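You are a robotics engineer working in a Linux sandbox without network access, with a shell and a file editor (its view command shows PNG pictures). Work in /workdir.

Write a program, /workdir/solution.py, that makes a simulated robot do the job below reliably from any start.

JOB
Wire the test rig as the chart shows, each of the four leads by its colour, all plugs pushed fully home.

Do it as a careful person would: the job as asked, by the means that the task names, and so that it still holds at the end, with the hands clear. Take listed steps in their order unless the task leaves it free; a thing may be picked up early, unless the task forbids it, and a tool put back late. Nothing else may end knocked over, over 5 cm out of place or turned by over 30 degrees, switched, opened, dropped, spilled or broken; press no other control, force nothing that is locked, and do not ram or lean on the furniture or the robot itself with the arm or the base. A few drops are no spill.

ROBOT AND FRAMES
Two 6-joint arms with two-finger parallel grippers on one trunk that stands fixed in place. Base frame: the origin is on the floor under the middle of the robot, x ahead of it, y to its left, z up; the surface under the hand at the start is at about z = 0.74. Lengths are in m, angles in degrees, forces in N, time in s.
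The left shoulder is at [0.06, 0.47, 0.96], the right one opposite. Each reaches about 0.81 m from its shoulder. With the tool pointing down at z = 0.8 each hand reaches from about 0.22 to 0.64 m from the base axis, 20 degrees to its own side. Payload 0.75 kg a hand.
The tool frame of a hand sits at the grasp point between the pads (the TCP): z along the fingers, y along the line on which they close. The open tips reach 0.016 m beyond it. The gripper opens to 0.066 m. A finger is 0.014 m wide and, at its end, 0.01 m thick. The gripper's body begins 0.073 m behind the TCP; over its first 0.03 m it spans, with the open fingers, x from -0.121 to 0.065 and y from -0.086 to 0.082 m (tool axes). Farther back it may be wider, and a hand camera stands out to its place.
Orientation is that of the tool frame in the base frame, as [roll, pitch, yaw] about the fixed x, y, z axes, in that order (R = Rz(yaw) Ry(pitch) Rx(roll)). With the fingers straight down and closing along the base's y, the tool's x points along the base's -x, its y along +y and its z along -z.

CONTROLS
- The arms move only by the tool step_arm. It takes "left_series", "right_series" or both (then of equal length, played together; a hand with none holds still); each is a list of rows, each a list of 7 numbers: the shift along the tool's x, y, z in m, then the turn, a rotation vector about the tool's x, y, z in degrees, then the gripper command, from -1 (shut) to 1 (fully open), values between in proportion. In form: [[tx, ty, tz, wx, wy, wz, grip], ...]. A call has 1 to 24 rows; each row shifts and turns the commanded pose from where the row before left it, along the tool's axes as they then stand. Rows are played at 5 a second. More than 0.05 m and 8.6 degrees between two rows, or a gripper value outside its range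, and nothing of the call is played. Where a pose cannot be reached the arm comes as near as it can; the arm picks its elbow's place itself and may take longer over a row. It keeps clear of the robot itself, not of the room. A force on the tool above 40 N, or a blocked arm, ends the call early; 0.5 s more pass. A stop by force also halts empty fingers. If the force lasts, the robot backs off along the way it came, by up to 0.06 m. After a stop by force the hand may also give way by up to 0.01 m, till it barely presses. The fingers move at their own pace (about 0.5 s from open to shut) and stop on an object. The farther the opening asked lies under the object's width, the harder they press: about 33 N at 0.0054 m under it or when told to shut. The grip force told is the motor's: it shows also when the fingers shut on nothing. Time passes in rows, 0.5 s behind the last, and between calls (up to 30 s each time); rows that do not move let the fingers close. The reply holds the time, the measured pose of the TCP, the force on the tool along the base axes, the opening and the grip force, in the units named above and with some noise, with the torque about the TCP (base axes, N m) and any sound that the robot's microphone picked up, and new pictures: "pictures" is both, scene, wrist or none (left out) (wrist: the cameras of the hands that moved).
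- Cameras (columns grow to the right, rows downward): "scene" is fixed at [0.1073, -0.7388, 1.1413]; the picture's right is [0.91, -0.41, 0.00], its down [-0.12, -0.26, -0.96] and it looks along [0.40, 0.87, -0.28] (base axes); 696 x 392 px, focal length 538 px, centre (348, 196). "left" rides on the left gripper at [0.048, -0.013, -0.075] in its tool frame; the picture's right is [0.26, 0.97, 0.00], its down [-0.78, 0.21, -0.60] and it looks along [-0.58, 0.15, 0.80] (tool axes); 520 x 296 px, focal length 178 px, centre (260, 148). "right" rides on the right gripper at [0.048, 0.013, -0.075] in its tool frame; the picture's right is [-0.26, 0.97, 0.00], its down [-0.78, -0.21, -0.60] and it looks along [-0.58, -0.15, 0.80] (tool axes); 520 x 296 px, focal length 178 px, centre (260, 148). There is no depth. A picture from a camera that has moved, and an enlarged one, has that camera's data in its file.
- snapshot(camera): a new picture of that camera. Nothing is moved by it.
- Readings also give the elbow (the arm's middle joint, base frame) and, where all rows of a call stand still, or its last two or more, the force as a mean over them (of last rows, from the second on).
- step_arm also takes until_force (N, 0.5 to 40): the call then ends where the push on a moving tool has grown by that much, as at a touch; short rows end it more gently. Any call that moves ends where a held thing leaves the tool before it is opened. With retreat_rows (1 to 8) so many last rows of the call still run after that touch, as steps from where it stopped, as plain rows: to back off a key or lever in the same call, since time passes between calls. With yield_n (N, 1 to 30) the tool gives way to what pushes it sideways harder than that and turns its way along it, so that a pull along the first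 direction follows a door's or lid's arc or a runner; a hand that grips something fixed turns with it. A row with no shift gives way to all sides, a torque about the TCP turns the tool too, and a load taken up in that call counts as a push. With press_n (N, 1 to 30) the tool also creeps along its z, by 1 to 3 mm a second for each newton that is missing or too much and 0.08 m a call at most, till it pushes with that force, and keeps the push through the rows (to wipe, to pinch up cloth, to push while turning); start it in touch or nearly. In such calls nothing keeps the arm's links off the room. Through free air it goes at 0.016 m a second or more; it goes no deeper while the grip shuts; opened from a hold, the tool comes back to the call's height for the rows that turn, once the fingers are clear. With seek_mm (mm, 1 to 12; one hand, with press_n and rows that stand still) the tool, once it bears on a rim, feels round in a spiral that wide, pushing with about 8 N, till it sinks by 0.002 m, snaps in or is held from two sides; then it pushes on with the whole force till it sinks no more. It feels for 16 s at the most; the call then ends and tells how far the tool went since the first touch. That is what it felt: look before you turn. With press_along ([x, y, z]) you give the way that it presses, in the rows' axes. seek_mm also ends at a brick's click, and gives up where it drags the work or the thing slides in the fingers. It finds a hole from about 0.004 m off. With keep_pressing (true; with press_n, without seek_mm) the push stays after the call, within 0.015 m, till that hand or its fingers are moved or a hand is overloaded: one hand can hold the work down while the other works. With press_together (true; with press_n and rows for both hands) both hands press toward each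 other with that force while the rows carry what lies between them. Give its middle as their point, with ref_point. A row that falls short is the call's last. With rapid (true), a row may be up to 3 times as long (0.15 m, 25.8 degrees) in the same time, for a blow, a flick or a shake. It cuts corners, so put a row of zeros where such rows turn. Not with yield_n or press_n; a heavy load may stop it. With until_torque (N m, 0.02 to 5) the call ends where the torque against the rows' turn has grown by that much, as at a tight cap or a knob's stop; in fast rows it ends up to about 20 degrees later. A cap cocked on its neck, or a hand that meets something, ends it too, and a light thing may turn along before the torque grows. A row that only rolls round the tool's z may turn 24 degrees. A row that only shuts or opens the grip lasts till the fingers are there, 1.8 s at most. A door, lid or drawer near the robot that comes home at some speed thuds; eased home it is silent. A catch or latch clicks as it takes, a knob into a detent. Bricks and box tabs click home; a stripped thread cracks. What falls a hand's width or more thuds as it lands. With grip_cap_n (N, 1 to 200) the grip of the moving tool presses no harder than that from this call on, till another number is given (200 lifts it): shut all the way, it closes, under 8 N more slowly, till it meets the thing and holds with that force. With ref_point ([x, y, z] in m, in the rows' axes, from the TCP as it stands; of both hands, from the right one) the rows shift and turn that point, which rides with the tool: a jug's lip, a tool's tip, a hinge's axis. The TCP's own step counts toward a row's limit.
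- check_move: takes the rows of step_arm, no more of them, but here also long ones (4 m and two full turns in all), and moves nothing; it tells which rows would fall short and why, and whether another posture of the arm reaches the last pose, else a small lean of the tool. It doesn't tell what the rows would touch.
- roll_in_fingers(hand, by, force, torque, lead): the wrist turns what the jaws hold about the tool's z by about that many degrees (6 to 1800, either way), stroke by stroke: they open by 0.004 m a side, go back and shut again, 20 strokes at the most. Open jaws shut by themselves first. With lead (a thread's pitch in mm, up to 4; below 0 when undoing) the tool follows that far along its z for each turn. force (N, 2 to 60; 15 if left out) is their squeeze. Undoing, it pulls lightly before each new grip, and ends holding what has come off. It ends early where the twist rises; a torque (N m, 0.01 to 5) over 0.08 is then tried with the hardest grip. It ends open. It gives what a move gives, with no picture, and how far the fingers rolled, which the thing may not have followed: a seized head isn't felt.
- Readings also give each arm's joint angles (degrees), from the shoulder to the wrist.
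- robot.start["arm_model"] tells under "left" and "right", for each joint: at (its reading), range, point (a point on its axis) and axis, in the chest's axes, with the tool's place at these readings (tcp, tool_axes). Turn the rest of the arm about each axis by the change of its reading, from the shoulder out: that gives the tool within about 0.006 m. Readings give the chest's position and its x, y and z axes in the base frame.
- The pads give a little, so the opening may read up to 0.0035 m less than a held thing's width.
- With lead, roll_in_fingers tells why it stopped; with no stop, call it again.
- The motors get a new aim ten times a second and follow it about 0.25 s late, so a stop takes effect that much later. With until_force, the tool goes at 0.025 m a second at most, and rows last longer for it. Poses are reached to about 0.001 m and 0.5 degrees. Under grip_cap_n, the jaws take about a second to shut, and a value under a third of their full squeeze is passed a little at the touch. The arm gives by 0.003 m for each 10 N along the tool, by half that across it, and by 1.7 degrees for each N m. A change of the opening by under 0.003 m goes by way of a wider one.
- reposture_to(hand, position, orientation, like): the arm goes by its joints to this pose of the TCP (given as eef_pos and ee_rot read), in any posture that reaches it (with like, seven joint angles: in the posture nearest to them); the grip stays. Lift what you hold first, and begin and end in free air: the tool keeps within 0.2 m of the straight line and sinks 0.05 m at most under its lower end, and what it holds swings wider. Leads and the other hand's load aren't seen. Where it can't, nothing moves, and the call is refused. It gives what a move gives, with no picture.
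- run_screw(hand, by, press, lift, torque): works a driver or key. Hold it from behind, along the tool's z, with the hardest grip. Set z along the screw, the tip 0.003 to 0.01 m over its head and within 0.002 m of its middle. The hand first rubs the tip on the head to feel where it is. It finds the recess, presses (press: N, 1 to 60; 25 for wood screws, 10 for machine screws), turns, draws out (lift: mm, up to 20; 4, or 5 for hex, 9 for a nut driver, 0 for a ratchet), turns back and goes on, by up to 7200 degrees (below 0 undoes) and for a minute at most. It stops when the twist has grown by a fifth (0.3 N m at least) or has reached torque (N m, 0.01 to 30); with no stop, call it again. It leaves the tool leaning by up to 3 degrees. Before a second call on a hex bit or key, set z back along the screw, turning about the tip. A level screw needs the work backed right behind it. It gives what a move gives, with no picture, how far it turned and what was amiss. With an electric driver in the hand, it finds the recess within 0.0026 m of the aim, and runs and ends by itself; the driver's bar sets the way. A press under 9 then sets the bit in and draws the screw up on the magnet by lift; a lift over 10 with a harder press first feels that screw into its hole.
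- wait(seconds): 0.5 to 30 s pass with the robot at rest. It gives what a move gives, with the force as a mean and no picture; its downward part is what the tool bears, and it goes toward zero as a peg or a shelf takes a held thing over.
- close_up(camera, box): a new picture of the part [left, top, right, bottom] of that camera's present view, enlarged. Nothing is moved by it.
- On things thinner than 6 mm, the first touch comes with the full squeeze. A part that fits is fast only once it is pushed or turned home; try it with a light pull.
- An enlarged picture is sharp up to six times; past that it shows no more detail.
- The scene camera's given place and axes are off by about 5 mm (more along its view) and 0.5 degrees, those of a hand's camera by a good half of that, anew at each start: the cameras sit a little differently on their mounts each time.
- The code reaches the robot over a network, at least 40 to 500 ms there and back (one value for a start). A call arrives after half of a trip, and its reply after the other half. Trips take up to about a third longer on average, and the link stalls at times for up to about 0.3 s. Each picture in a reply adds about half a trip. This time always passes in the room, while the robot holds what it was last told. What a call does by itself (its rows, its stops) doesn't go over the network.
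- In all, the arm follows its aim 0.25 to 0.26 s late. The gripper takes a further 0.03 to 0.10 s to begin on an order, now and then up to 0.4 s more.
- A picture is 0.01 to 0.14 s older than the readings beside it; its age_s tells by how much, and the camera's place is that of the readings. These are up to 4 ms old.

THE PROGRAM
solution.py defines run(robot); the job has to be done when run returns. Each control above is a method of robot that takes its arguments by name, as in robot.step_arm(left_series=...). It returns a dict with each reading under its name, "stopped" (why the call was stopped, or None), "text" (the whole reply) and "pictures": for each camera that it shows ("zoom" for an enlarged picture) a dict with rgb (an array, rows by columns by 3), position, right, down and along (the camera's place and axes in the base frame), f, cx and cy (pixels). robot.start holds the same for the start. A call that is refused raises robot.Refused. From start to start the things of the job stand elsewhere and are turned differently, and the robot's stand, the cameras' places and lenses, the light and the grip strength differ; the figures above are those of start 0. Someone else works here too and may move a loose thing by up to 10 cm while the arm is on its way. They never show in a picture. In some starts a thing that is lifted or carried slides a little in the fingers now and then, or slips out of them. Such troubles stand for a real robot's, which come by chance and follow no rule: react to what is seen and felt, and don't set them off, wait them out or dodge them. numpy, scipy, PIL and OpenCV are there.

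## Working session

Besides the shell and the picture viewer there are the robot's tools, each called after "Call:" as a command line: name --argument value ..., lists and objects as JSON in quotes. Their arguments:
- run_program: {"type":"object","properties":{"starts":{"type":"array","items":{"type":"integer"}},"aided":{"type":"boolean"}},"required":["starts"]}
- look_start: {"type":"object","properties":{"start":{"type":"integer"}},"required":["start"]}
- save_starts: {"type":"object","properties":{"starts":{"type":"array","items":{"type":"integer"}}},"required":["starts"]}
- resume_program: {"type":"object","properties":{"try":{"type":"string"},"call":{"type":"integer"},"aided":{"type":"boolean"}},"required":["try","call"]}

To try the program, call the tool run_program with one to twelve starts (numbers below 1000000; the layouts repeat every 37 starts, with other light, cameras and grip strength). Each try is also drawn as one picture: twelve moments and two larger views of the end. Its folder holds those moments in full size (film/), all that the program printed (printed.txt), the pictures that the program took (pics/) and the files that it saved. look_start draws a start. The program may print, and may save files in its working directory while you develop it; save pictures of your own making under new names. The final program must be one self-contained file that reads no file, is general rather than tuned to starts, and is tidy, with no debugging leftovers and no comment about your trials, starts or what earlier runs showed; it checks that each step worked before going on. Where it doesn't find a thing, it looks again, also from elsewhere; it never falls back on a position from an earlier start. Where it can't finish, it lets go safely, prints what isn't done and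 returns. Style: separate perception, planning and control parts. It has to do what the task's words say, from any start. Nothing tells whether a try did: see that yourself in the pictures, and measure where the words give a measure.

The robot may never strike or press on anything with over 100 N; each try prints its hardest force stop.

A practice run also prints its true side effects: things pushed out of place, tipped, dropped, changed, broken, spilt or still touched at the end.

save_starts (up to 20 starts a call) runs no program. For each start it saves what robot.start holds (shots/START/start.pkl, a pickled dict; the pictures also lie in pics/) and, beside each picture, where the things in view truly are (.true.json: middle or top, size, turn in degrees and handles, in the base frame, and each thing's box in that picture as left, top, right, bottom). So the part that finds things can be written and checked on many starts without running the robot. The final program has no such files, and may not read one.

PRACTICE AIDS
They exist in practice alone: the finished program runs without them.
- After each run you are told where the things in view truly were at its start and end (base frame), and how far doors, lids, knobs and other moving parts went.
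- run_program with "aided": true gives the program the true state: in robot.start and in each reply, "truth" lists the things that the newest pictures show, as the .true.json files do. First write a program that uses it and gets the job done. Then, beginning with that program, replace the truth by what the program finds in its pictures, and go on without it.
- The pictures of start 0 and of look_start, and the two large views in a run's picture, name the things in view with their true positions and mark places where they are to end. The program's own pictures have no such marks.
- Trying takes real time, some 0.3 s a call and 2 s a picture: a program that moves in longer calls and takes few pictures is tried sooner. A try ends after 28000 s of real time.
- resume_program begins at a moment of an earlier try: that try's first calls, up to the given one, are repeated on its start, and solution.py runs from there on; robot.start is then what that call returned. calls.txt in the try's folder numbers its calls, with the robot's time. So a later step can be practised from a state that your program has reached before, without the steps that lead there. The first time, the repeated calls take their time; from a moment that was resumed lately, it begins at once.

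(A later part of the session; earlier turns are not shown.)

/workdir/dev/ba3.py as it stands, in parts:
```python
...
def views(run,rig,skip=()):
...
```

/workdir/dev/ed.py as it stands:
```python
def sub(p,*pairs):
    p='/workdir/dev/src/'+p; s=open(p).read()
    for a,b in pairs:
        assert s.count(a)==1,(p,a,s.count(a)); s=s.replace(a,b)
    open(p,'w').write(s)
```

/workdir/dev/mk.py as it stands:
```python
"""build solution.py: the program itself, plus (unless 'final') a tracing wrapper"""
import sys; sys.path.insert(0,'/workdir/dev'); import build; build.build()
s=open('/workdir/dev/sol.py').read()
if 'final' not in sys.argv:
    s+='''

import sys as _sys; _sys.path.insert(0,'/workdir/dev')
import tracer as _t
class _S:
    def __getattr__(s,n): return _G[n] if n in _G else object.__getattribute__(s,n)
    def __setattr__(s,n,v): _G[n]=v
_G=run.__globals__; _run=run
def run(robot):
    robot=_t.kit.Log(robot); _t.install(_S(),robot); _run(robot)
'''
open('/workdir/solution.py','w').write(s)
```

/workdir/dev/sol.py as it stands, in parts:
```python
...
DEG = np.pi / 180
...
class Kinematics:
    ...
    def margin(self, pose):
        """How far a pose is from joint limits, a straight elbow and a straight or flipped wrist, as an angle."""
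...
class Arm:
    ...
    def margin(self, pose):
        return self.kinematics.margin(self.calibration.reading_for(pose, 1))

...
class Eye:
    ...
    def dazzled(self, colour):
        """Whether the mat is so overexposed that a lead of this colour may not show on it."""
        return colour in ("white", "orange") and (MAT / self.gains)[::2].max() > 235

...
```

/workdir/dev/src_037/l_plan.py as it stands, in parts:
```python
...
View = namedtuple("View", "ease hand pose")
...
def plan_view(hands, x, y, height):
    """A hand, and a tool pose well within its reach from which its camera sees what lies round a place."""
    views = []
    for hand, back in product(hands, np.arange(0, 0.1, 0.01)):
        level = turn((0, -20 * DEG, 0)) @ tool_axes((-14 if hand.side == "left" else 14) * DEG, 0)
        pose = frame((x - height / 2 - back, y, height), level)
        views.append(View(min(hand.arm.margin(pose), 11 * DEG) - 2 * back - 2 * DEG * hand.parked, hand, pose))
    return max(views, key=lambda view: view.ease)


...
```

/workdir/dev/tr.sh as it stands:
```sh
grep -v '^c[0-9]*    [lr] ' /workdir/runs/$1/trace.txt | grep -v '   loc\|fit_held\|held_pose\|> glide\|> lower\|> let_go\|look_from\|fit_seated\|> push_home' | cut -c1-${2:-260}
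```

```bash
cd /workdir; sh dev/tr.sh 044_start245 150 | awk -F'[c ]' '$2>=230' | grep -v "choose_move -> None" | grep -v "loose_plugs -> \[\]" | cut -c1-170 | head -60; grep -n "look_from" runs/044_start245/trace.txt | sed -n '20,50p' | cut -c1-80
```

```text
c234 = in_line -> False
c234 > draw_back right PHONE PORT
c253 = in_line -> True
c256 = push_home -> True
c261 = loose_plugs -> [wn(-109.5,-172.8,3.2 y-7 p0.1 r-0) s0.99 room20/10, ww(-101.5,-108.7,4.0 y-7 p0.0 r-0) s0.95 room20/20, ow(-14.6,-183.6,4.0 y1 
c261 = choose_move -> [ww(-101.5,-108.7,4.0 y-7 p0.0 r-0) s0.95 room20/20, DC SUPPLY USB, False]
c261 = plan -> grasp left lean25 back19 ease11
c265 = look_closer -> ww(-101.5,-108.7,4.0 y-7 p0.0 r-0) s0.95 room20/20
c265 = plan -> grasp left lean25 back19 ease12
c265 > pick left ww(-101.5,-108.7,4.0 y-7 p0.0 r-0) s0.95 room20/20 (-19.0,0.0,13.4 y180 p25.0 r180) [., ., ., ., ., ., ., ., .]
c265 = plan_entry -> [0.0000, [0.0200, 0.0200]]
c273 > insert left DC SUPPLY USB
c289 = in_line -> True
c292 = push_home -> True
c298 = choose_move -> [ow(-14.6,-183.6,4.0 y1 p0.1 r-0) s0.94 room20/20, METER OUT, False]
c298 = plan -> grasp left lean25 back19 ease12
c302 = look_closer -> ow(-14.6,-183.6,4.0 y1 p0.1 r-0) s0.94 room20/20
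c302 = plan -> grasp left lean25 back19 ease12
c302 > pick left ow(-14.6,-183.6,4.0 y1 p0.1 r-0) s0.94 room20/20 (-19.0,0.0,13.4 y180 p25.0 r180) [., ., ., ., ., ., ., ., ., .]
c302 = plan_entry -> [0.0000, [0.0200, 0.0200]]
c318 > insert left METER OUT
c340 = in_line -> True
c342 = push_home -> True
c395 > inspect .
c400 = gaps -> {'BOOT JIG +': 0.7, 'BOOT JIG -': 0.9}
c404 = gaps -> {'DC SUPPLY +': 0.3, 'DC SUPPLY -': -0.1, 'DC SUPPLY USB': -0.1}
c408 = gaps -> {'METER IN': None, 'METER OUT': -0.3}
c413 = gaps -> {'PHONE PORT': 0.3}
c413 > tug . METER IN
c418 = plan_tug -> None
c418 !! tug no hand reaches the plug
c467 > inspect .
c472 = gaps -> {'BOOT JIG +': 0.2, 'BOOT JIG -': 0.4}
c476 = gaps -> {'DC SUPPLY +': 0.2, 'DC SUPPLY -': -0.2, 'DC SUPPLY USB': -0.2}
c480 = gaps -> {'METER IN': None, 'METER OUT': -0.5}
c485 = gaps -> {'PHONE PORT': 0.3}
c485 > tug . METER IN
c490 = plan_tug -> None
c490 !! tug no hand reaches the plug
c538 > inspect .
c543 = gaps -> {'BOOT JIG +': 0.5, 'BOOT JIG -': 0.6}
c547 = gaps -> {'DC SUPPLY +': 0.2, 'DC SUPPLY -': -0.2, 'DC SUPPLY USB': -0.3}
c551 = gaps -> {'METER IN': None, 'METER OUT': -0.4}
c556 = gaps -> {'PHONE PORT': 0.3}
c556 > tug . METER IN
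c561 = plan_tug -> None
c561 !! tug no hand reaches the plug
c608 > inspect .
c613 = gaps -> {'BOOT JIG +': 0.5, 'BOOT JIG -': 0.7}
c617 = gaps -> {'DC SUPPLY +': 0.2, 'DC SUPPLY -': -0.1, 'DC SUPPLY USB': -0.2}
c621 = gaps -> {'METER IN': None, 'METER OUT': -0.4}
c626 = gaps -> {'PHONE PORT': 0.1}
c626 > tug . METER IN
c631 = plan_tug -> None
c631 !! tug no hand reaches the plug
c678 > inspect .
c683 = gaps -> {'BOOT JIG +': 0.4, 'BOOT JIG -': 0.6}
c687 = gaps -> {'DC SUPPLY +': 0.1, 'DC SUPPLY -': -0.3, 'DC SUPPLY USB': -0.4}
c691 = gaps -> {'METER IN': None, 'METER OUT': -0.4}
c695 = gaps -> {'PHONE PORT': -0.0}
309:c184 = look_from -> True
312:c185 > look_from left (-160.0,-90.0,200.0 y165 p19.4 r175)
318:c188 = look_from -> True
321:c189 > look_from left (-160.0,-220.0,200.0 y165 p19.4 r175)
327:c192 = look_from -> True
331:c194 > look_from right (-160.0,-350.0,200.0 y-165 p19.4 r-175)
337:c197 = look_from -> True
427:c258 > look_from right (-190.0,-185.0,200.0 y-165 p19.4 r-175)
431:c260 = look_from -> True
487:c294 > look_from left (-220.4,-171.4,200.0 y165 p19.4 r175)
493:c297 = look_from -> True
564:c344 > look_from left (-190.0,-183.8,200.0 y165 p19.4 r175)
570:c347 = look_from -> True
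573:c348 > look_from left (-160.0,300.0,200.0 y165 p19.4 r175)
578:c350 = look_from -> False
581:c351 > look_from left (-160.0,170.0,200.0 y165 p19.4 r175)
587:c354 = look_from -> True
590:c355 > look_from left (-160.0,40.0,200.0 y165 p19.4 r175)
596:c358 = look_from -> True
599:c359 > look_from left (-160.0,-90.0,200.0 y165 p19.4 r175)
605:c362 = look_from -> True
608:c363 > look_from left (-160.0,-220.0,200.0 y165 p19.4 r175)
614:c366 = look_from -> True
618:c368 > look_from right (-160.0,-350.0,200.0 y-165 p19.4 r-175)
624:c371 = look_from -> True
628:c373 > look_from left (-280.0,300.0,200.0 y165 p19.4 r175)
634:c376 = look_from -> True
637:c377 > look_from left (-280.0,170.0,200.0 y165 p19.4 r175)
643:c380 = look_from -> True
646:c381 > look_from left (-280.0,40.0,200.0 y165 p19.4 r175)
652:c384 = look_from -> True
```

```bash
cd /workdir/dev; python - <<'E'
from ed import sub
sub('l_plan.py',
('''        views.append(View(min(hand.arm.margin(pose), 11 * DEG) - 2 * back - 2 * DEG * hand.parked, hand, pose))
''','''        drawbacks = 2 * back + 2 * DEG * hand.parked + 7 * DEG * hand.eye.dazzled("white")
        views.append(View(min(hand.arm.margin(pose), 11 * DEG) - drawbacks, hand, pose))
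'''))
E
cd ..; python dev/mk.py; for r in 037_start242 037_start243 037_start244 043_start1037 043_start251 043_start252; do echo == $r; grep -n -i "stop\|force" runs/$r/calls.txt | head -3 | cut -c1-200; grep -n -B3 -A3 "STOP\|stopped" runs/$r/trace.txt | grep -v ease_off | grep -i -B3 -A2 "above\|40" | cut -c1-190 | head -14; done
```

```text
== 037_start242
78-c49 > push_home right PHONE PORT
79-c50    r 9 tip(8.4,-275.4,40.0 y-0 p1.4 r-1) lead [-5.1 -3.2 -4.2] F [-19.9  -3.2   8.5] o11.4 q-33/23 {'heard': 'snap'} P16
80-c51    r 9 tip(8.2,-275.4,40.0 y-0 p2.2 r-1) lead [-5.1 -3.3 -4.6] F [-24.8  -3.8   2.9] o11.4 q-31/24  P16
81:c52    r 3 tip(8.6,-275.3,40.3 y-0 p2.2 r-1) lead [0. 0. 0.] F [-4.1 -1.6  5.9] o11.4 q-31/24 {'stopped': 'stopped in row 3 (right hand): the force on the tool changed by as much as was a
82-c52 = push_home -> True
83-c52 > let_go right
84-c53    r 1 tip(8.3,-275.2,40.2 y-0 p2.2 r-1) lead [ 0.2 -0.2  0.1] F [-0.8 -0.3 -0.9] o21.2 q-30/24  
--
147-c95 > push_home right METER IN
--
150:c98    r 3 tip(7.1,-126.6,38.9 y-0 p1.8 r-1) lead [0. 0. 0.] F [-1.1 -0.6  6.8] o11.2 q-17/46 {'stopped': 'stopped in row 3 (right hand): the force on the tool changed by as much as was 
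151-c98 = push_home -> True
152-c98 > let_go right
153-c99    r 1 tip(7.4,-126.0,40.3 y0 p1.8 r-1) lead [ 2.8  3.1 16.7] F [ 0.1  0.6 -6. ] o11.2 q-17/46  
== 037_start243
78-c50 = in_line -> True
79-c50 > push_home left METER OUT
80-c51    l 9 tip(11.0,-165.3,38.3 y0 p1.5 r1) lead [  2.5   7.3 -13.5] F [-22.8  12.3   7.2] o14.9 q-18/55 {'heard': 'snap'} P16
81:c52    l 3 tip(10.6,-165.8,40.0 y0 p1.6 r0) lead [0. 0. 0.] F [-3.8  3.5  2.1] o14.9 q-18/55 {'stopped': 'stopped in row 2 (left hand): the force on the tool changed by as much as was ask
82-c52 = push_home -> True
83-c52 > let_go left
--
222:c146    l 3 tip(6.1,-126.3,39.9 y-0 p2.6 r1) lead [0. 0. 0.] F [-3.5  2.9  3.2] o11.3 q-19/50 {'stopped': 'stopped in row 2 (left hand): the force on the tool changed by as much as was a
223-c146 = push_home -> True
224-c146 > let_go left
225-c147    l 1 tip(6.7,-126.2,40.2 y-0 p2.4 r1) lead [-0.6 -0.  -0.2] F [-0.8  1.2 -0.1] o21.1 q-19/50  
--
285-c185 > push_home left DC SUPPLY -
--
== 037_start244
86:c57    r 3 tip(7.0,-274.3,39.7 y0 p1.9 r-0) lead [0. 0. 0.] F [-2.2 -0.7  3.1] o11.0 q-20/45 {'stopped': 'stopped in row 2 (right hand): the force on the tool changed by as much as was as
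87-c57 = push_home -> True
88-c57 > let_go right
89-c58    r 1 tip(7.7,-274.8,40.0 y0 p1.8 r-0) lead [-0.6  0.4 -0.2] F [0.4 1.1 0.5] o21.2 q-20/45  
--
150-c96 > push_home left DC SUPPLY -
151-c97    l 9 tip(15.9,3.2,39.4 y0 p1.5 r1) lead [-16.2   4.   -7.8] F [-19.2   4.9   6.8] o8.5 q-26/43 {'heard': 'snap'} P16
152-c98    l 9 tip(15.9,3.3,39.3 y-0 p2.3 r1) lead [-16.3   3.9  -8.1] F [-22.4   5.8   3.4] o8.5 q-24/44  P16
153:c99    l 3 tip(15.6,3.3,40.3 y-0 p2.3 r1) lead [0. 0. 0.] F [-3.5  1.4  0.7] o8.5 q-25/44 {'stopped': 'stopped in row 2 (left hand): the force on the tool changed by as much as was asked
154-c99 = push_home -> True
155-c99 > let_go left
--
--
215-c139 = in_line -> True
== 043_start1037
53:c31 !! insert the left arm was stopped: stopped in row 14 (left hand): the held thing left the tool; the commanded pose is now the measured one
54-c31 > let_go left
55-c32    l 1 tip(-19.6,160.2,54.2 y-0 p0.8 r0) lead [ 1.   0.6 -0.2] F [ 1.1 -1.4 -2.7] o18.9 q-34/36  
56-c33    l 4 tcp(-64.0,157.6,115.0 y-1 p-25.1 r1) lead [-1.1  1.7 -0.9] F [ 4.6 -4.  -2.4] o18.9 q-31/40  
--
117-c73 > push_home left DC SUPPLY +
--
123-c77    l 1 tip(16.3,42.5,39.2 y-1 p2.1 r0) lead [-0.8  1.2 -0.3] F [ 2.7 -3.9 -0.2] o19.4 q-27/53  
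--
181-c114 > push_home right PHONE PORT
182-c115    r 9 tip(7.7,-275.7,40.2 y0 p1.2 r-0) lead [-0.8  0.1 -3. ] F [-19.8  -3.5   5.1] o11.4 q-9/39 {'heard': 'snap'} P16
183-c116    r 9 tip(7.2,-275.7,39.3 y0 p1.8 r-0) lead [-0.6  0.1 -2.4] F [-22.9  -4.1   4.3] o11.4 q-8/40  P16
184:c117    r 3 tip(6.7,-275.7,39.1 y0 p1.9 r-0) lead [0. 0. 0.] F [-0.5 -0.6  7. ] o11.4 q-8/40 {'stopped': 'stopped in row 2 (right hand): the force on the tool changed by as much as was a
185-c117 = push_home -> True
== 043_start251
141-c90 = in_line -> True
142-c90 > push_home right METER OUT
143-c91    r 9 tip(9.4,-165.8,38.8 y1 p0.4 r-0) lead [-3.5 -4.  -6.9] F [-6.5  5.6  7.7] o15.1 q-42/49 {'heard': 'snap'} P16
144:c92    r 9 tip(11.2,-165.3,38.9 y0 p1.6 r-0) lead [0. 0. 0.] F [-2.  -1.5  5.6] o15.1 q-40/51 {'stopped': 'stopped in row 5 (right hand): the force on the tool passed its limit at 40 N (
145:c93    r 3 tip(11.2,-165.3,38.9 y0 p1.6 r-0) lead [0. 0. 0.] F [-1.1  0.7  3.1] o15.1 q-40/51 {'stopped': 'stopped in row 2 (right hand): the force on the tool changed by as much as was 
146-c93 = push_home -> True
147-c93 > let_go right
148-c94    r 1 tip(10.2,-164.3,38.7 y0 p1.6 r-0) lead [ 1.  -0.9  0.2] F [ 0.   0.2 -1.4] o25.1 q-40/51  
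--
212-c137    l 9 tip(5.6,-126.8,37.6 y-0 p0.9 r0) lead [2.6 3.5 1.5] F [-24.7  15.    4.6] o11.6 q-36/51 {'heard': 'snap'} P16
213-c138    l 9 tip(8.0,-127.2,37.8 y-1 p1.0 r0) lead [0.2 3.7 1.2] F [-16.3   1.1   5.3] o11.6 q-35/51  P16
214-c139    l 9 tip(8.1,-127.3,37.9 y-1 p1.7 r0) lead [-0.1  3.8  0.8] F [-28.1  13.5   0.7] o11.8 q-34/51  P16
215:c140    l 3 tip(8.6,-127.2,38.6 y-1 p1.6 r0) lead [0. 0. 0.] F [-3.   1.1  3.6] o11.7 q-34/51 {'stopped': 'stopped in row 2 (left hand): the force on the tool changed by as much as was a
216-c140 = push_home -> True
== 043_start252
85-c57 = in_line -> True
86-c57 > push_home right METER OUT
87-c58    r 9 tip(8.9,-165.3,38.9 y0 p1.2 r0) lead [-0.8 -3.8 -6. ] F [-22.2 -16.4   8. ] o14.8 q-40/60 {'heard': 'snap'} P16
88:c59    r 9 tip(8.3,-164.9,39.5 y0 p2.4 r0) lead [0. 0. 0.] F [-3.7 -4.3  4. ] o14.8 q-38/61 {'stopped': 'stopped in row 6 (right hand): the force on the tool passed its limit at 40 N (the
89:c60    r 3 tip(8.0,-164.9,39.3 y0 p2.5 r0) lead [0. 0. 0.] F [3.4 8.7 3.1] o14.8 q-38/61 {'stopped': 'stopped in row 2 (right hand): the force on the tool changed by as much as was asked;
90-c60 = push_home -> True
--
155-c103 > push_home right PHONE PORT
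156-c104    r 9 tip(7.5,-274.7,39.1 y-0 p1.2 r-1) lead [ 2.6 -6.3 -6.9] F [-15.8  -1.7   8.1] o11.1 q-27/48 {'heard': 'snap'} P16
157-c105    r 9 tip(7.3,-274.5,39.1 y0 p1.9 r-1) lead [ 2.6 -6.3 -7.3] F [-21.7  -6.9   1.3] o11.1 q-26/49  P16
158:c106    r 3 tip(7.4,-274.7,40.1 y-0 p1.9 r-1) lead [0. 0. 0.] F [-3.7 -1.5  3.8] o11.1 q-26/49 {'stopped': 'stopped in row 2 (right hand): the force on the tool changed by as much as was
159-c106 = push_home -> True
160-c106 > let_go right
161-c107    r 1 tip(6.8,-274.6,39.8 y-0 p1.8 r-1) lead [ 0.6 -0.1  0.4] F [ 2.1  2.  -0.7] o21.3 q-26/49  
```

Call:
run_program --starts '[245,231,234,237,249]'

```text
start 245: the program ran to its end; ended at 569 s after 393 calls; force stops 0; side effects: none; picture: runs/045_start245/film.png
truly, at the start (base frame, m): red test lead middle [0.277, 0.275, 0.743]; red banana plug middle [0.373, 0.337, 0.745], turned -73.0 degrees; red banana plug middle [0.391, 0.276, 0.745], turned -73.0 degrees; black test lead middle [0.28, 0.173, 0.743]; black banana plug middle [0.379, 0.229, 0.745], turned -77.0 degrees; black banana plug middle [0.394, 0.167, 0.745], turned -77.0 degrees; white test lead middle [0.282, 0.083, 0.742]; white wide plug middle [0.391, 0.102, 0.744], turned -97.0 degrees; white narrow plug middle [0.383, 0.038, 0.743], turned -97.0 degrees; orange test lead middle [0.371, -0.004, 0.742]; orange wide plug middle [0.478, 0.026, 0.744], turned -91.0 degrees; orange narrow plug middle [0.476, -0.038, 0.743], turned -91.0 degrees; small mid-frame middle [0.421, -0.286, 0.754], turned -90.0 degrees; black contact bar middle [0.435, 0.59, 0.751], turned -90.0 degrees; yellow torch module middle [0.5, 0.59, 0.751], turned -90.0 degrees; pocketed screen frame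 middle [0.421, -0.378, 0.754], turned -90.0 degrees
truly, at the end (base frame, m): red test lead middle [0.389, 0.318, 0.761]; red banana plug middle [0.494, 0.375, 0.78], turned -90.0 degrees; red banana plug middle [0.494, 0.254, 0.78], turned -90.0 degrees; black test lead middle [0.389, 0.274, 0.762]; black banana plug middle [0.494, 0.335, 0.78], turned -90.0 degrees; black banana plug middle [0.494, 0.214, 0.78], turned -90.0 degrees; white test lead middle [0.389, 0.128, 0.762]; white wide plug middle [0.492, 0.17, 0.78], turned -90.0 degrees; white narrow plug middle [0.492, 0.084, 0.78], turned -90.0 degrees; orange test lead middle [0.39, -0.01, 0.762]; orange wide plug middle [0.492, 0.044, 0.781], turned -90.0 degrees; orange narrow plug middle [0.492, -0.065, 0.78], turned -90.0 degrees; pocketed screen frame middle [0.421, -0.378, 0.754], turned -90.0 degrees; small mid-frame middle [0.421, -0.286, 0.754], turned -90.0 degrees; black contact bar middle [0.435, 0.59, 0.751], turned -90.0 degrees; yellow torch module middle [0.5, 0.59, 0.751], turned -90.0 degrees
All eight plugs are home.

start 231: the program ran to its end; ended at 546 s after 416 calls; force stops 0; side effects: none; picture: runs/045_start231/film.png
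truly, at the start (base frame, m): red test lead middle [0.359, 0.241, 0.743]; red banana plug middle [0.438, 0.324, 0.745], turned -60.0 degrees; red banana plug middle [0.47, 0.268, 0.745], turned -60.0 degrees; black test lead middle [0.309, 0.043, 0.743]; black banana plug middle [0.392, 0.119, 0.745], turned -64.0 degrees; black banana plug middle [0.423, 0.066, 0.745], turned -66.0 degrees; white test lead middle [0.288, -0.028, 0.744]; white wide plug middle [0.4, -0.056, 0.744], turned -115.0 degrees; white narrow plug middle [0.374, -0.065, 0.743], turned -94.0 degrees; orange test lead middle [0.37, -0.17, 0.742]; orange wide plug middle [0.48, -0.178, 0.744], turned -111.0 degrees; orange narrow plug middle [0.457, -0.238, 0.743], turned -111.0 degrees; small mid-frame middle [0.421, -0.386, 0.754], turned -90.0 degrees; yellow-banded battery middle [0.567, -0.386, 0.753], turned -90.0 degrees; wiring chart middle [0.752, 0.015, 0.873], turned -91.0 degrees; pocketed screen frame middle [0.421, -0.478, 0.754], turned -90.0 degrees
truly, at the end (base frame, m): red test lead middle [0.389, 0.212, 0.761]; red banana plug middle [0.494, 0.275, 0.78], turned -90.0 degrees; red banana plug middle [0.494, 0.154, 0.78], turned -90.0 degrees; black test lead middle [0.388, 0.176, 0.762]; black banana plug middle [0.494, 0.235, 0.78], turned -90.0 degrees; black banana plug middle [0.494, 0.114, 0.78], turned -90.0 degrees; white test lead middle [0.389, 0.029, 0.76]; white wide plug middle [0.493, 0.07, 0.78], turned -90.0 degrees; white narrow plug middle [0.492, -0.016, 0.779], turned -90.0 degrees; orange test lead middle [0.39, -0.109, 0.762]; orange wide plug middle [0.493, -0.056, 0.78], turned -90.0 degrees; orange narrow plug middle [0.492, -0.165, 0.78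], turned -90.0 degrees; small mid-frame middle [0.421, -0.386, 0.754], turned -90.0 degrees; pocketed screen frame middle [0.421, -0.478, 0.754], turned -90.0 degrees; yellow-banded battery middle [0.567, -0.386, 0.753], turned -90.0 degrees; blue back cover middle [0.571, -0.478, 0.755], turned -90.0 degrees
All eight plugs are home.

start 234: the program ran to its end; ended at 512 s after 433 calls; force stops 0; side effects: none; picture: runs/045_start234/film.png
truly, at the start (base frame, m): red test lead middle [0.343, 0.274, 0.743]; red banana plug middle [0.456, 0.254, 0.745], turned -116.0 degrees; red banana plug middle [0.427, 0.196, 0.745], turned -116.0 degrees; black test lead middle [0.307, 0.156, 0.743]; black banana plug middle [0.413, 0.112, 0.745], turned -129.0 degrees; black banana plug middle [0.372, 0.062, 0.745], turned -129.0 degrees; white test lead middle [0.346, -0.008, 0.743]; white wide plug middle [0.46, -0.003, 0.744], turned -112.0 degrees; white narrow plug middle [0.436, -0.062, 0.743], turned -112.0 degrees; orange test lead middle [0.243, -0.071, 0.742]; orange wide plug middle [0.348, -0.032, 0.744], turned -87.0 degrees; orange narrow plug middle [0.351, -0.096, 0.743], turned -87.0 degrees; small mid-frame middle [0.421, -0.386, 0.754], turned -90.0 degrees
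truly, at the end (base frame, m): red test lead middle [0.389, 0.215, 0.761]; red banana plug middle [0.495, 0.275, 0.78], turned -90.0 degrees; red banana plug middle [0.494, 0.154, 0.78], turned -90.0 degrees; black test lead middle [0.389, 0.176, 0.762]; black banana plug middle [0.494, 0.235, 0.78], turned -90.0 degrees; black banana plug middle [0.494, 0.114, 0.78], turned -90.0 degrees; white test lead middle [0.396, -0.003, 0.764]; white wide plug middle [0.492, 0.07, 0.78], turned -90.0 degrees; white narrow plug middle [0.492, -0.016, 0.78], turned -90.0 degrees; orange test lead middle [0.39, -0.105, 0.762]; orange wide plug middle [0.493, -0.056, 0.78], turned -90.0 degrees; orange narrow plug middle [0.492, -0.165, 0.779], turned -90.0 degrees; small mid-frame middle [0.421, -0.386, 0.754], turned -90.0 degrees; pocketed screen frame middle [0.421, -0.478, 0.754], turned -90.0 degrees; black contact bar middle [0.435, 0.49, 0.751], turned -90.0 degrees; green charger board middle [0.435, 0.56, 0.755], turned -90.0 degrees
All eight plugs are home.

start 237: the program ran to its end; ended at 644 s after 421 calls; force stops 0; side effects: none; picture: runs/045_start237/film.png
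truly, at the start (base frame, m): red test lead middle [0.37, 0.258, 0.743]; red banana plug middle [0.479, 0.226, 0.745], turned -122.0 degrees; red banana plug middle [0.445, 0.172, 0.745], turned -122.0 degrees; black test lead middle [0.318, 0.022, 0.743]; black banana plug middle [0.432, 0.029, 0.745], turned -103.0 degrees; black banana plug middle [0.418, -0.034, 0.745], turned -103.0 degrees; white test lead middle [0.274, -0.147, 0.743]; white wide plug middle [0.365, -0.086, 0.744], turned -73.0 degrees; white narrow plug middle [0.387, -0.146, 0.743], turned -74.0 degrees; orange test lead middle [0.268, -0.184, 0.743]; orange wide plug middle [0.386, -0.209, 0.744], turned -115.0 degrees; orange narrow plug middle [0.337, -0.256, 0.743], turned -110.0 degrees; black contact bar middle [0.435, 0.39, 0.751], turned -90.0 degrees; yellow torch module middle [0.5, 0.39, 0.751], turned -90.0 degrees; green charger board middle [0.435, 0.46, 0.755], turned -90.0 degrees
truly, at the end (base frame, m): red test lead middle [0.389, 0.113, 0.763]; red banana plug middle [0.495, 0.175, 0.78], turned -90.0 degrees; red banana plug middle [0.495, 0.054, 0.78], turned -90.0 degrees; black test lead middle [0.389, 0.075, 0.761]; black banana plug middle [0.494, 0.135, 0.78], turned -90.0 degrees; black banana plug middle [0.494, 0.014, 0.78], turned -90.0 degrees; white test lead middle [0.395, -0.1, 0.764]; white wide plug middle [0.492, -0.03, 0.78], turned -90.0 degrees; white narrow plug middle [0.492, -0.116, 0.78], turned -90.0 degrees; orange test lead middle [0.391, -0.203, 0.762]; orange wide plug middle [0.492, -0.156, 0.78], turned -90.0 degrees; orange narrow plug middle [0.492, -0.265, 0.78], turned -90.0 degrees; small mid-frame middle [0.421, -0.486, 0.754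], turned -90.0 degrees; black contact bar middle [0.435, 0.39, 0.751], turned -90.0 degrees; yellow torch module middle [0.5, 0.39, 0.751], turned -90.0 degrees; pocketed screen frame middle [0.421, -0.578, 0.754], turned -90.0 degrees
All eight plugs are home.

start 249: the program ran to its end; ended at 570 s after 456 calls; force stops 2, the hardest at 40 N; side effects: none; picture: runs/045_start249/film.png
truly, at the start (base frame, m): red test lead middle [0.353, 0.33, 0.743]; red banana plug middle [0.467, 0.322, 0.745], turned -110.0 degrees; red banana plug middle [0.444, 0.262, 0.745], turned -110.0 degrees; black test lead middle [0.414, 0.277, 0.743]; black banana plug middle [0.528, 0.274, 0.745], turned -108.0 degrees; black banana plug middle [0.508, 0.213, 0.745], turned -108.0 degrees; white test lead middle [0.355, 0.179, 0.742]; white wide plug middle [0.463, 0.154, 0.744], turned -120.0 degrees; white narrow plug middle [0.431, 0.099, 0.743], turned -120.0 degrees; orange test lead middle [0.377, -0.108, 0.742]; orange wide plug middle [0.479, -0.062, 0.744], turned -82.0 degrees; orange narrow plug middle [0.487, -0.126, 0.743], turned -82.0 degrees; small mid-frame middle [0.471, -0.336, 0.754], turned -90.0 degrees; pocketed screen frame middle [0.471, -0.428, 0.754], turned -90.0 degrees; yellow-banded battery middle [0.617, -0.336, 0.753], turned -90.0 degrees
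truly, at the end (base frame, m): red test lead middle [0.439, 0.267, 0.761]; red banana plug middle [0.544, 0.325, 0.78], turned -90.0 degrees; red banana plug middle [0.545, 0.204, 0.78], turned -90.0 degrees; black test lead middle [0.439, 0.223, 0.762]; black banana plug middle [0.544, 0.285, 0.78], turned -90.0 degrees; black banana plug middle [0.544, 0.164, 0.78], turned -90.0 degrees; white test lead middle [0.439, 0.076, 0.762]; white wide plug middle [0.542, 0.12, 0.78], turned -90.0 degrees; white narrow plug middle [0.542, 0.034, 0.78], turned -91.0 degrees; orange test lead middle [0.44, -0.059, 0.762]; orange wide plug middle [0.542, -0.006, 0.78], turned -90.0 degrees; orange narrow plug middle [0.542, -0.115, 0.78], turned -90.0 degrees; pocketed screen frame middle [0.471, -0.428, 0.754], turned -90.0 degrees; small mid-frame middle [0.471, -0.336, 0.754], turned -90.0 degrees; yellow torch module middle [0.55, 0.54, 0.751], turned -90.0 degrees; blue back cover middle [0.621, -0.428, 0.755], turned -90.0 degrees
PHONE PORT: the right arm was stopped: stopped in row 9 (right hand): the held thing left the tool; the commanded pose is now the measured one
PHONE PORT: the right arm was stopped: stopped in row 10 (right hand): the held thing left the tool; the commanded pose is now the measured one
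DC SUPPLY +: the plug is not in the fingers
All eight plugs are home.
```

```bash
cd /workdir; cp -r dev/src dev/src_045; python dev/mk.py final; wc -l solution.py; awk 'length>120' solution.py; grep -n "import\|open(" solution.py; python -m pyflakes solution.py 2>/dev/null; head -30 solution.py; grep -n "^ *#" solution.py | grep -v "=====" | cut -c1-150
```

```text
1835 solution.py
6:from collections import Counter, namedtuple
7:from itertools import product
9:import cv2
10:import numpy as np
11:from scipy.spatial.transform import Rotation
"""Wire the test rig: pick up each plug, steer it to its socket by sight and push it home.

Parts: geometry, models of the things, perception, planning, control, and the job itself.
Lengths are in metres and angles in radians unless a name or comment says otherwise.
"""
from collections import Counter, namedtuple
from itertools import product

import cv2
import numpy as np
from scipy.spatial.transform import Rotation

MM = 1e-3
DEG = np.pi / 180
HANDS = ("left", "right")


# ======================================================================================
# Geometry
# ======================================================================================

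def turn(vector):
    """Rotation matrix of a rotation vector."""
    return cv2.Rodrigues(np.array(vector, float))[0]


def turn_vector(matrix):
    return Rotation.from_matrix(matrix[:3, :3]).as_rotvec()


19:# Geometry
93:# Models of the things (sizes in mm)
96:# The rig's frame lies on the bench under the middle of the supply's front: x into the
97:# devices, y to the left, z up. A plug's frame lies in its shoulder, x along its nose.
115:# Printed strokes under a socket, by the last word of its name: y0, z0, y1, z1.
134:# Marks are points on edges and printed lines. Across an edge the colour, weighted by
135:# `tint`, rises toward `side`; a line of the given `width` stands out by that colour.
136:# With the tint ANY every change of colour counts.
210:# Colour weights that rise from a lead's colour to the mat, its shadows and the dark panels.
242:# A finger as convex solids in the tool's frame, y counted outward from its gripping edge.
256:# Perception: pictures, and fitting a model's edges to them
491:# Perception: loose plugs on the mat
494:# `room` is the free width of mat to the left and right of the place where a plug is gripped,
495:# and `room_ahead` pairs distances ahead of that place with the room there.
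496:# `cable` lists short pieces of its cable, each described like a plug. `under` tells by colour
497:# how far back other leads lie across that cable. A plug is `fouled` if a lead lies at its nose.
729:# Planning: what an arm can reach, and where it truly is
855:# Planning: grasps, and the order of the plugs
865:# `handle` is the plug or the piece of cable that is gripped and `grip` the tool's pose in its
866:# frame. With a `place` it is laid down there, and not taken to a socket.
1092:# Control: one arm
1240:# Control: the camera on a hand
1363:# Control: what a hand does with a plug
1373:    # Where to aim, beside and above a socket's middle, in one try after another.
1599:# The job
```

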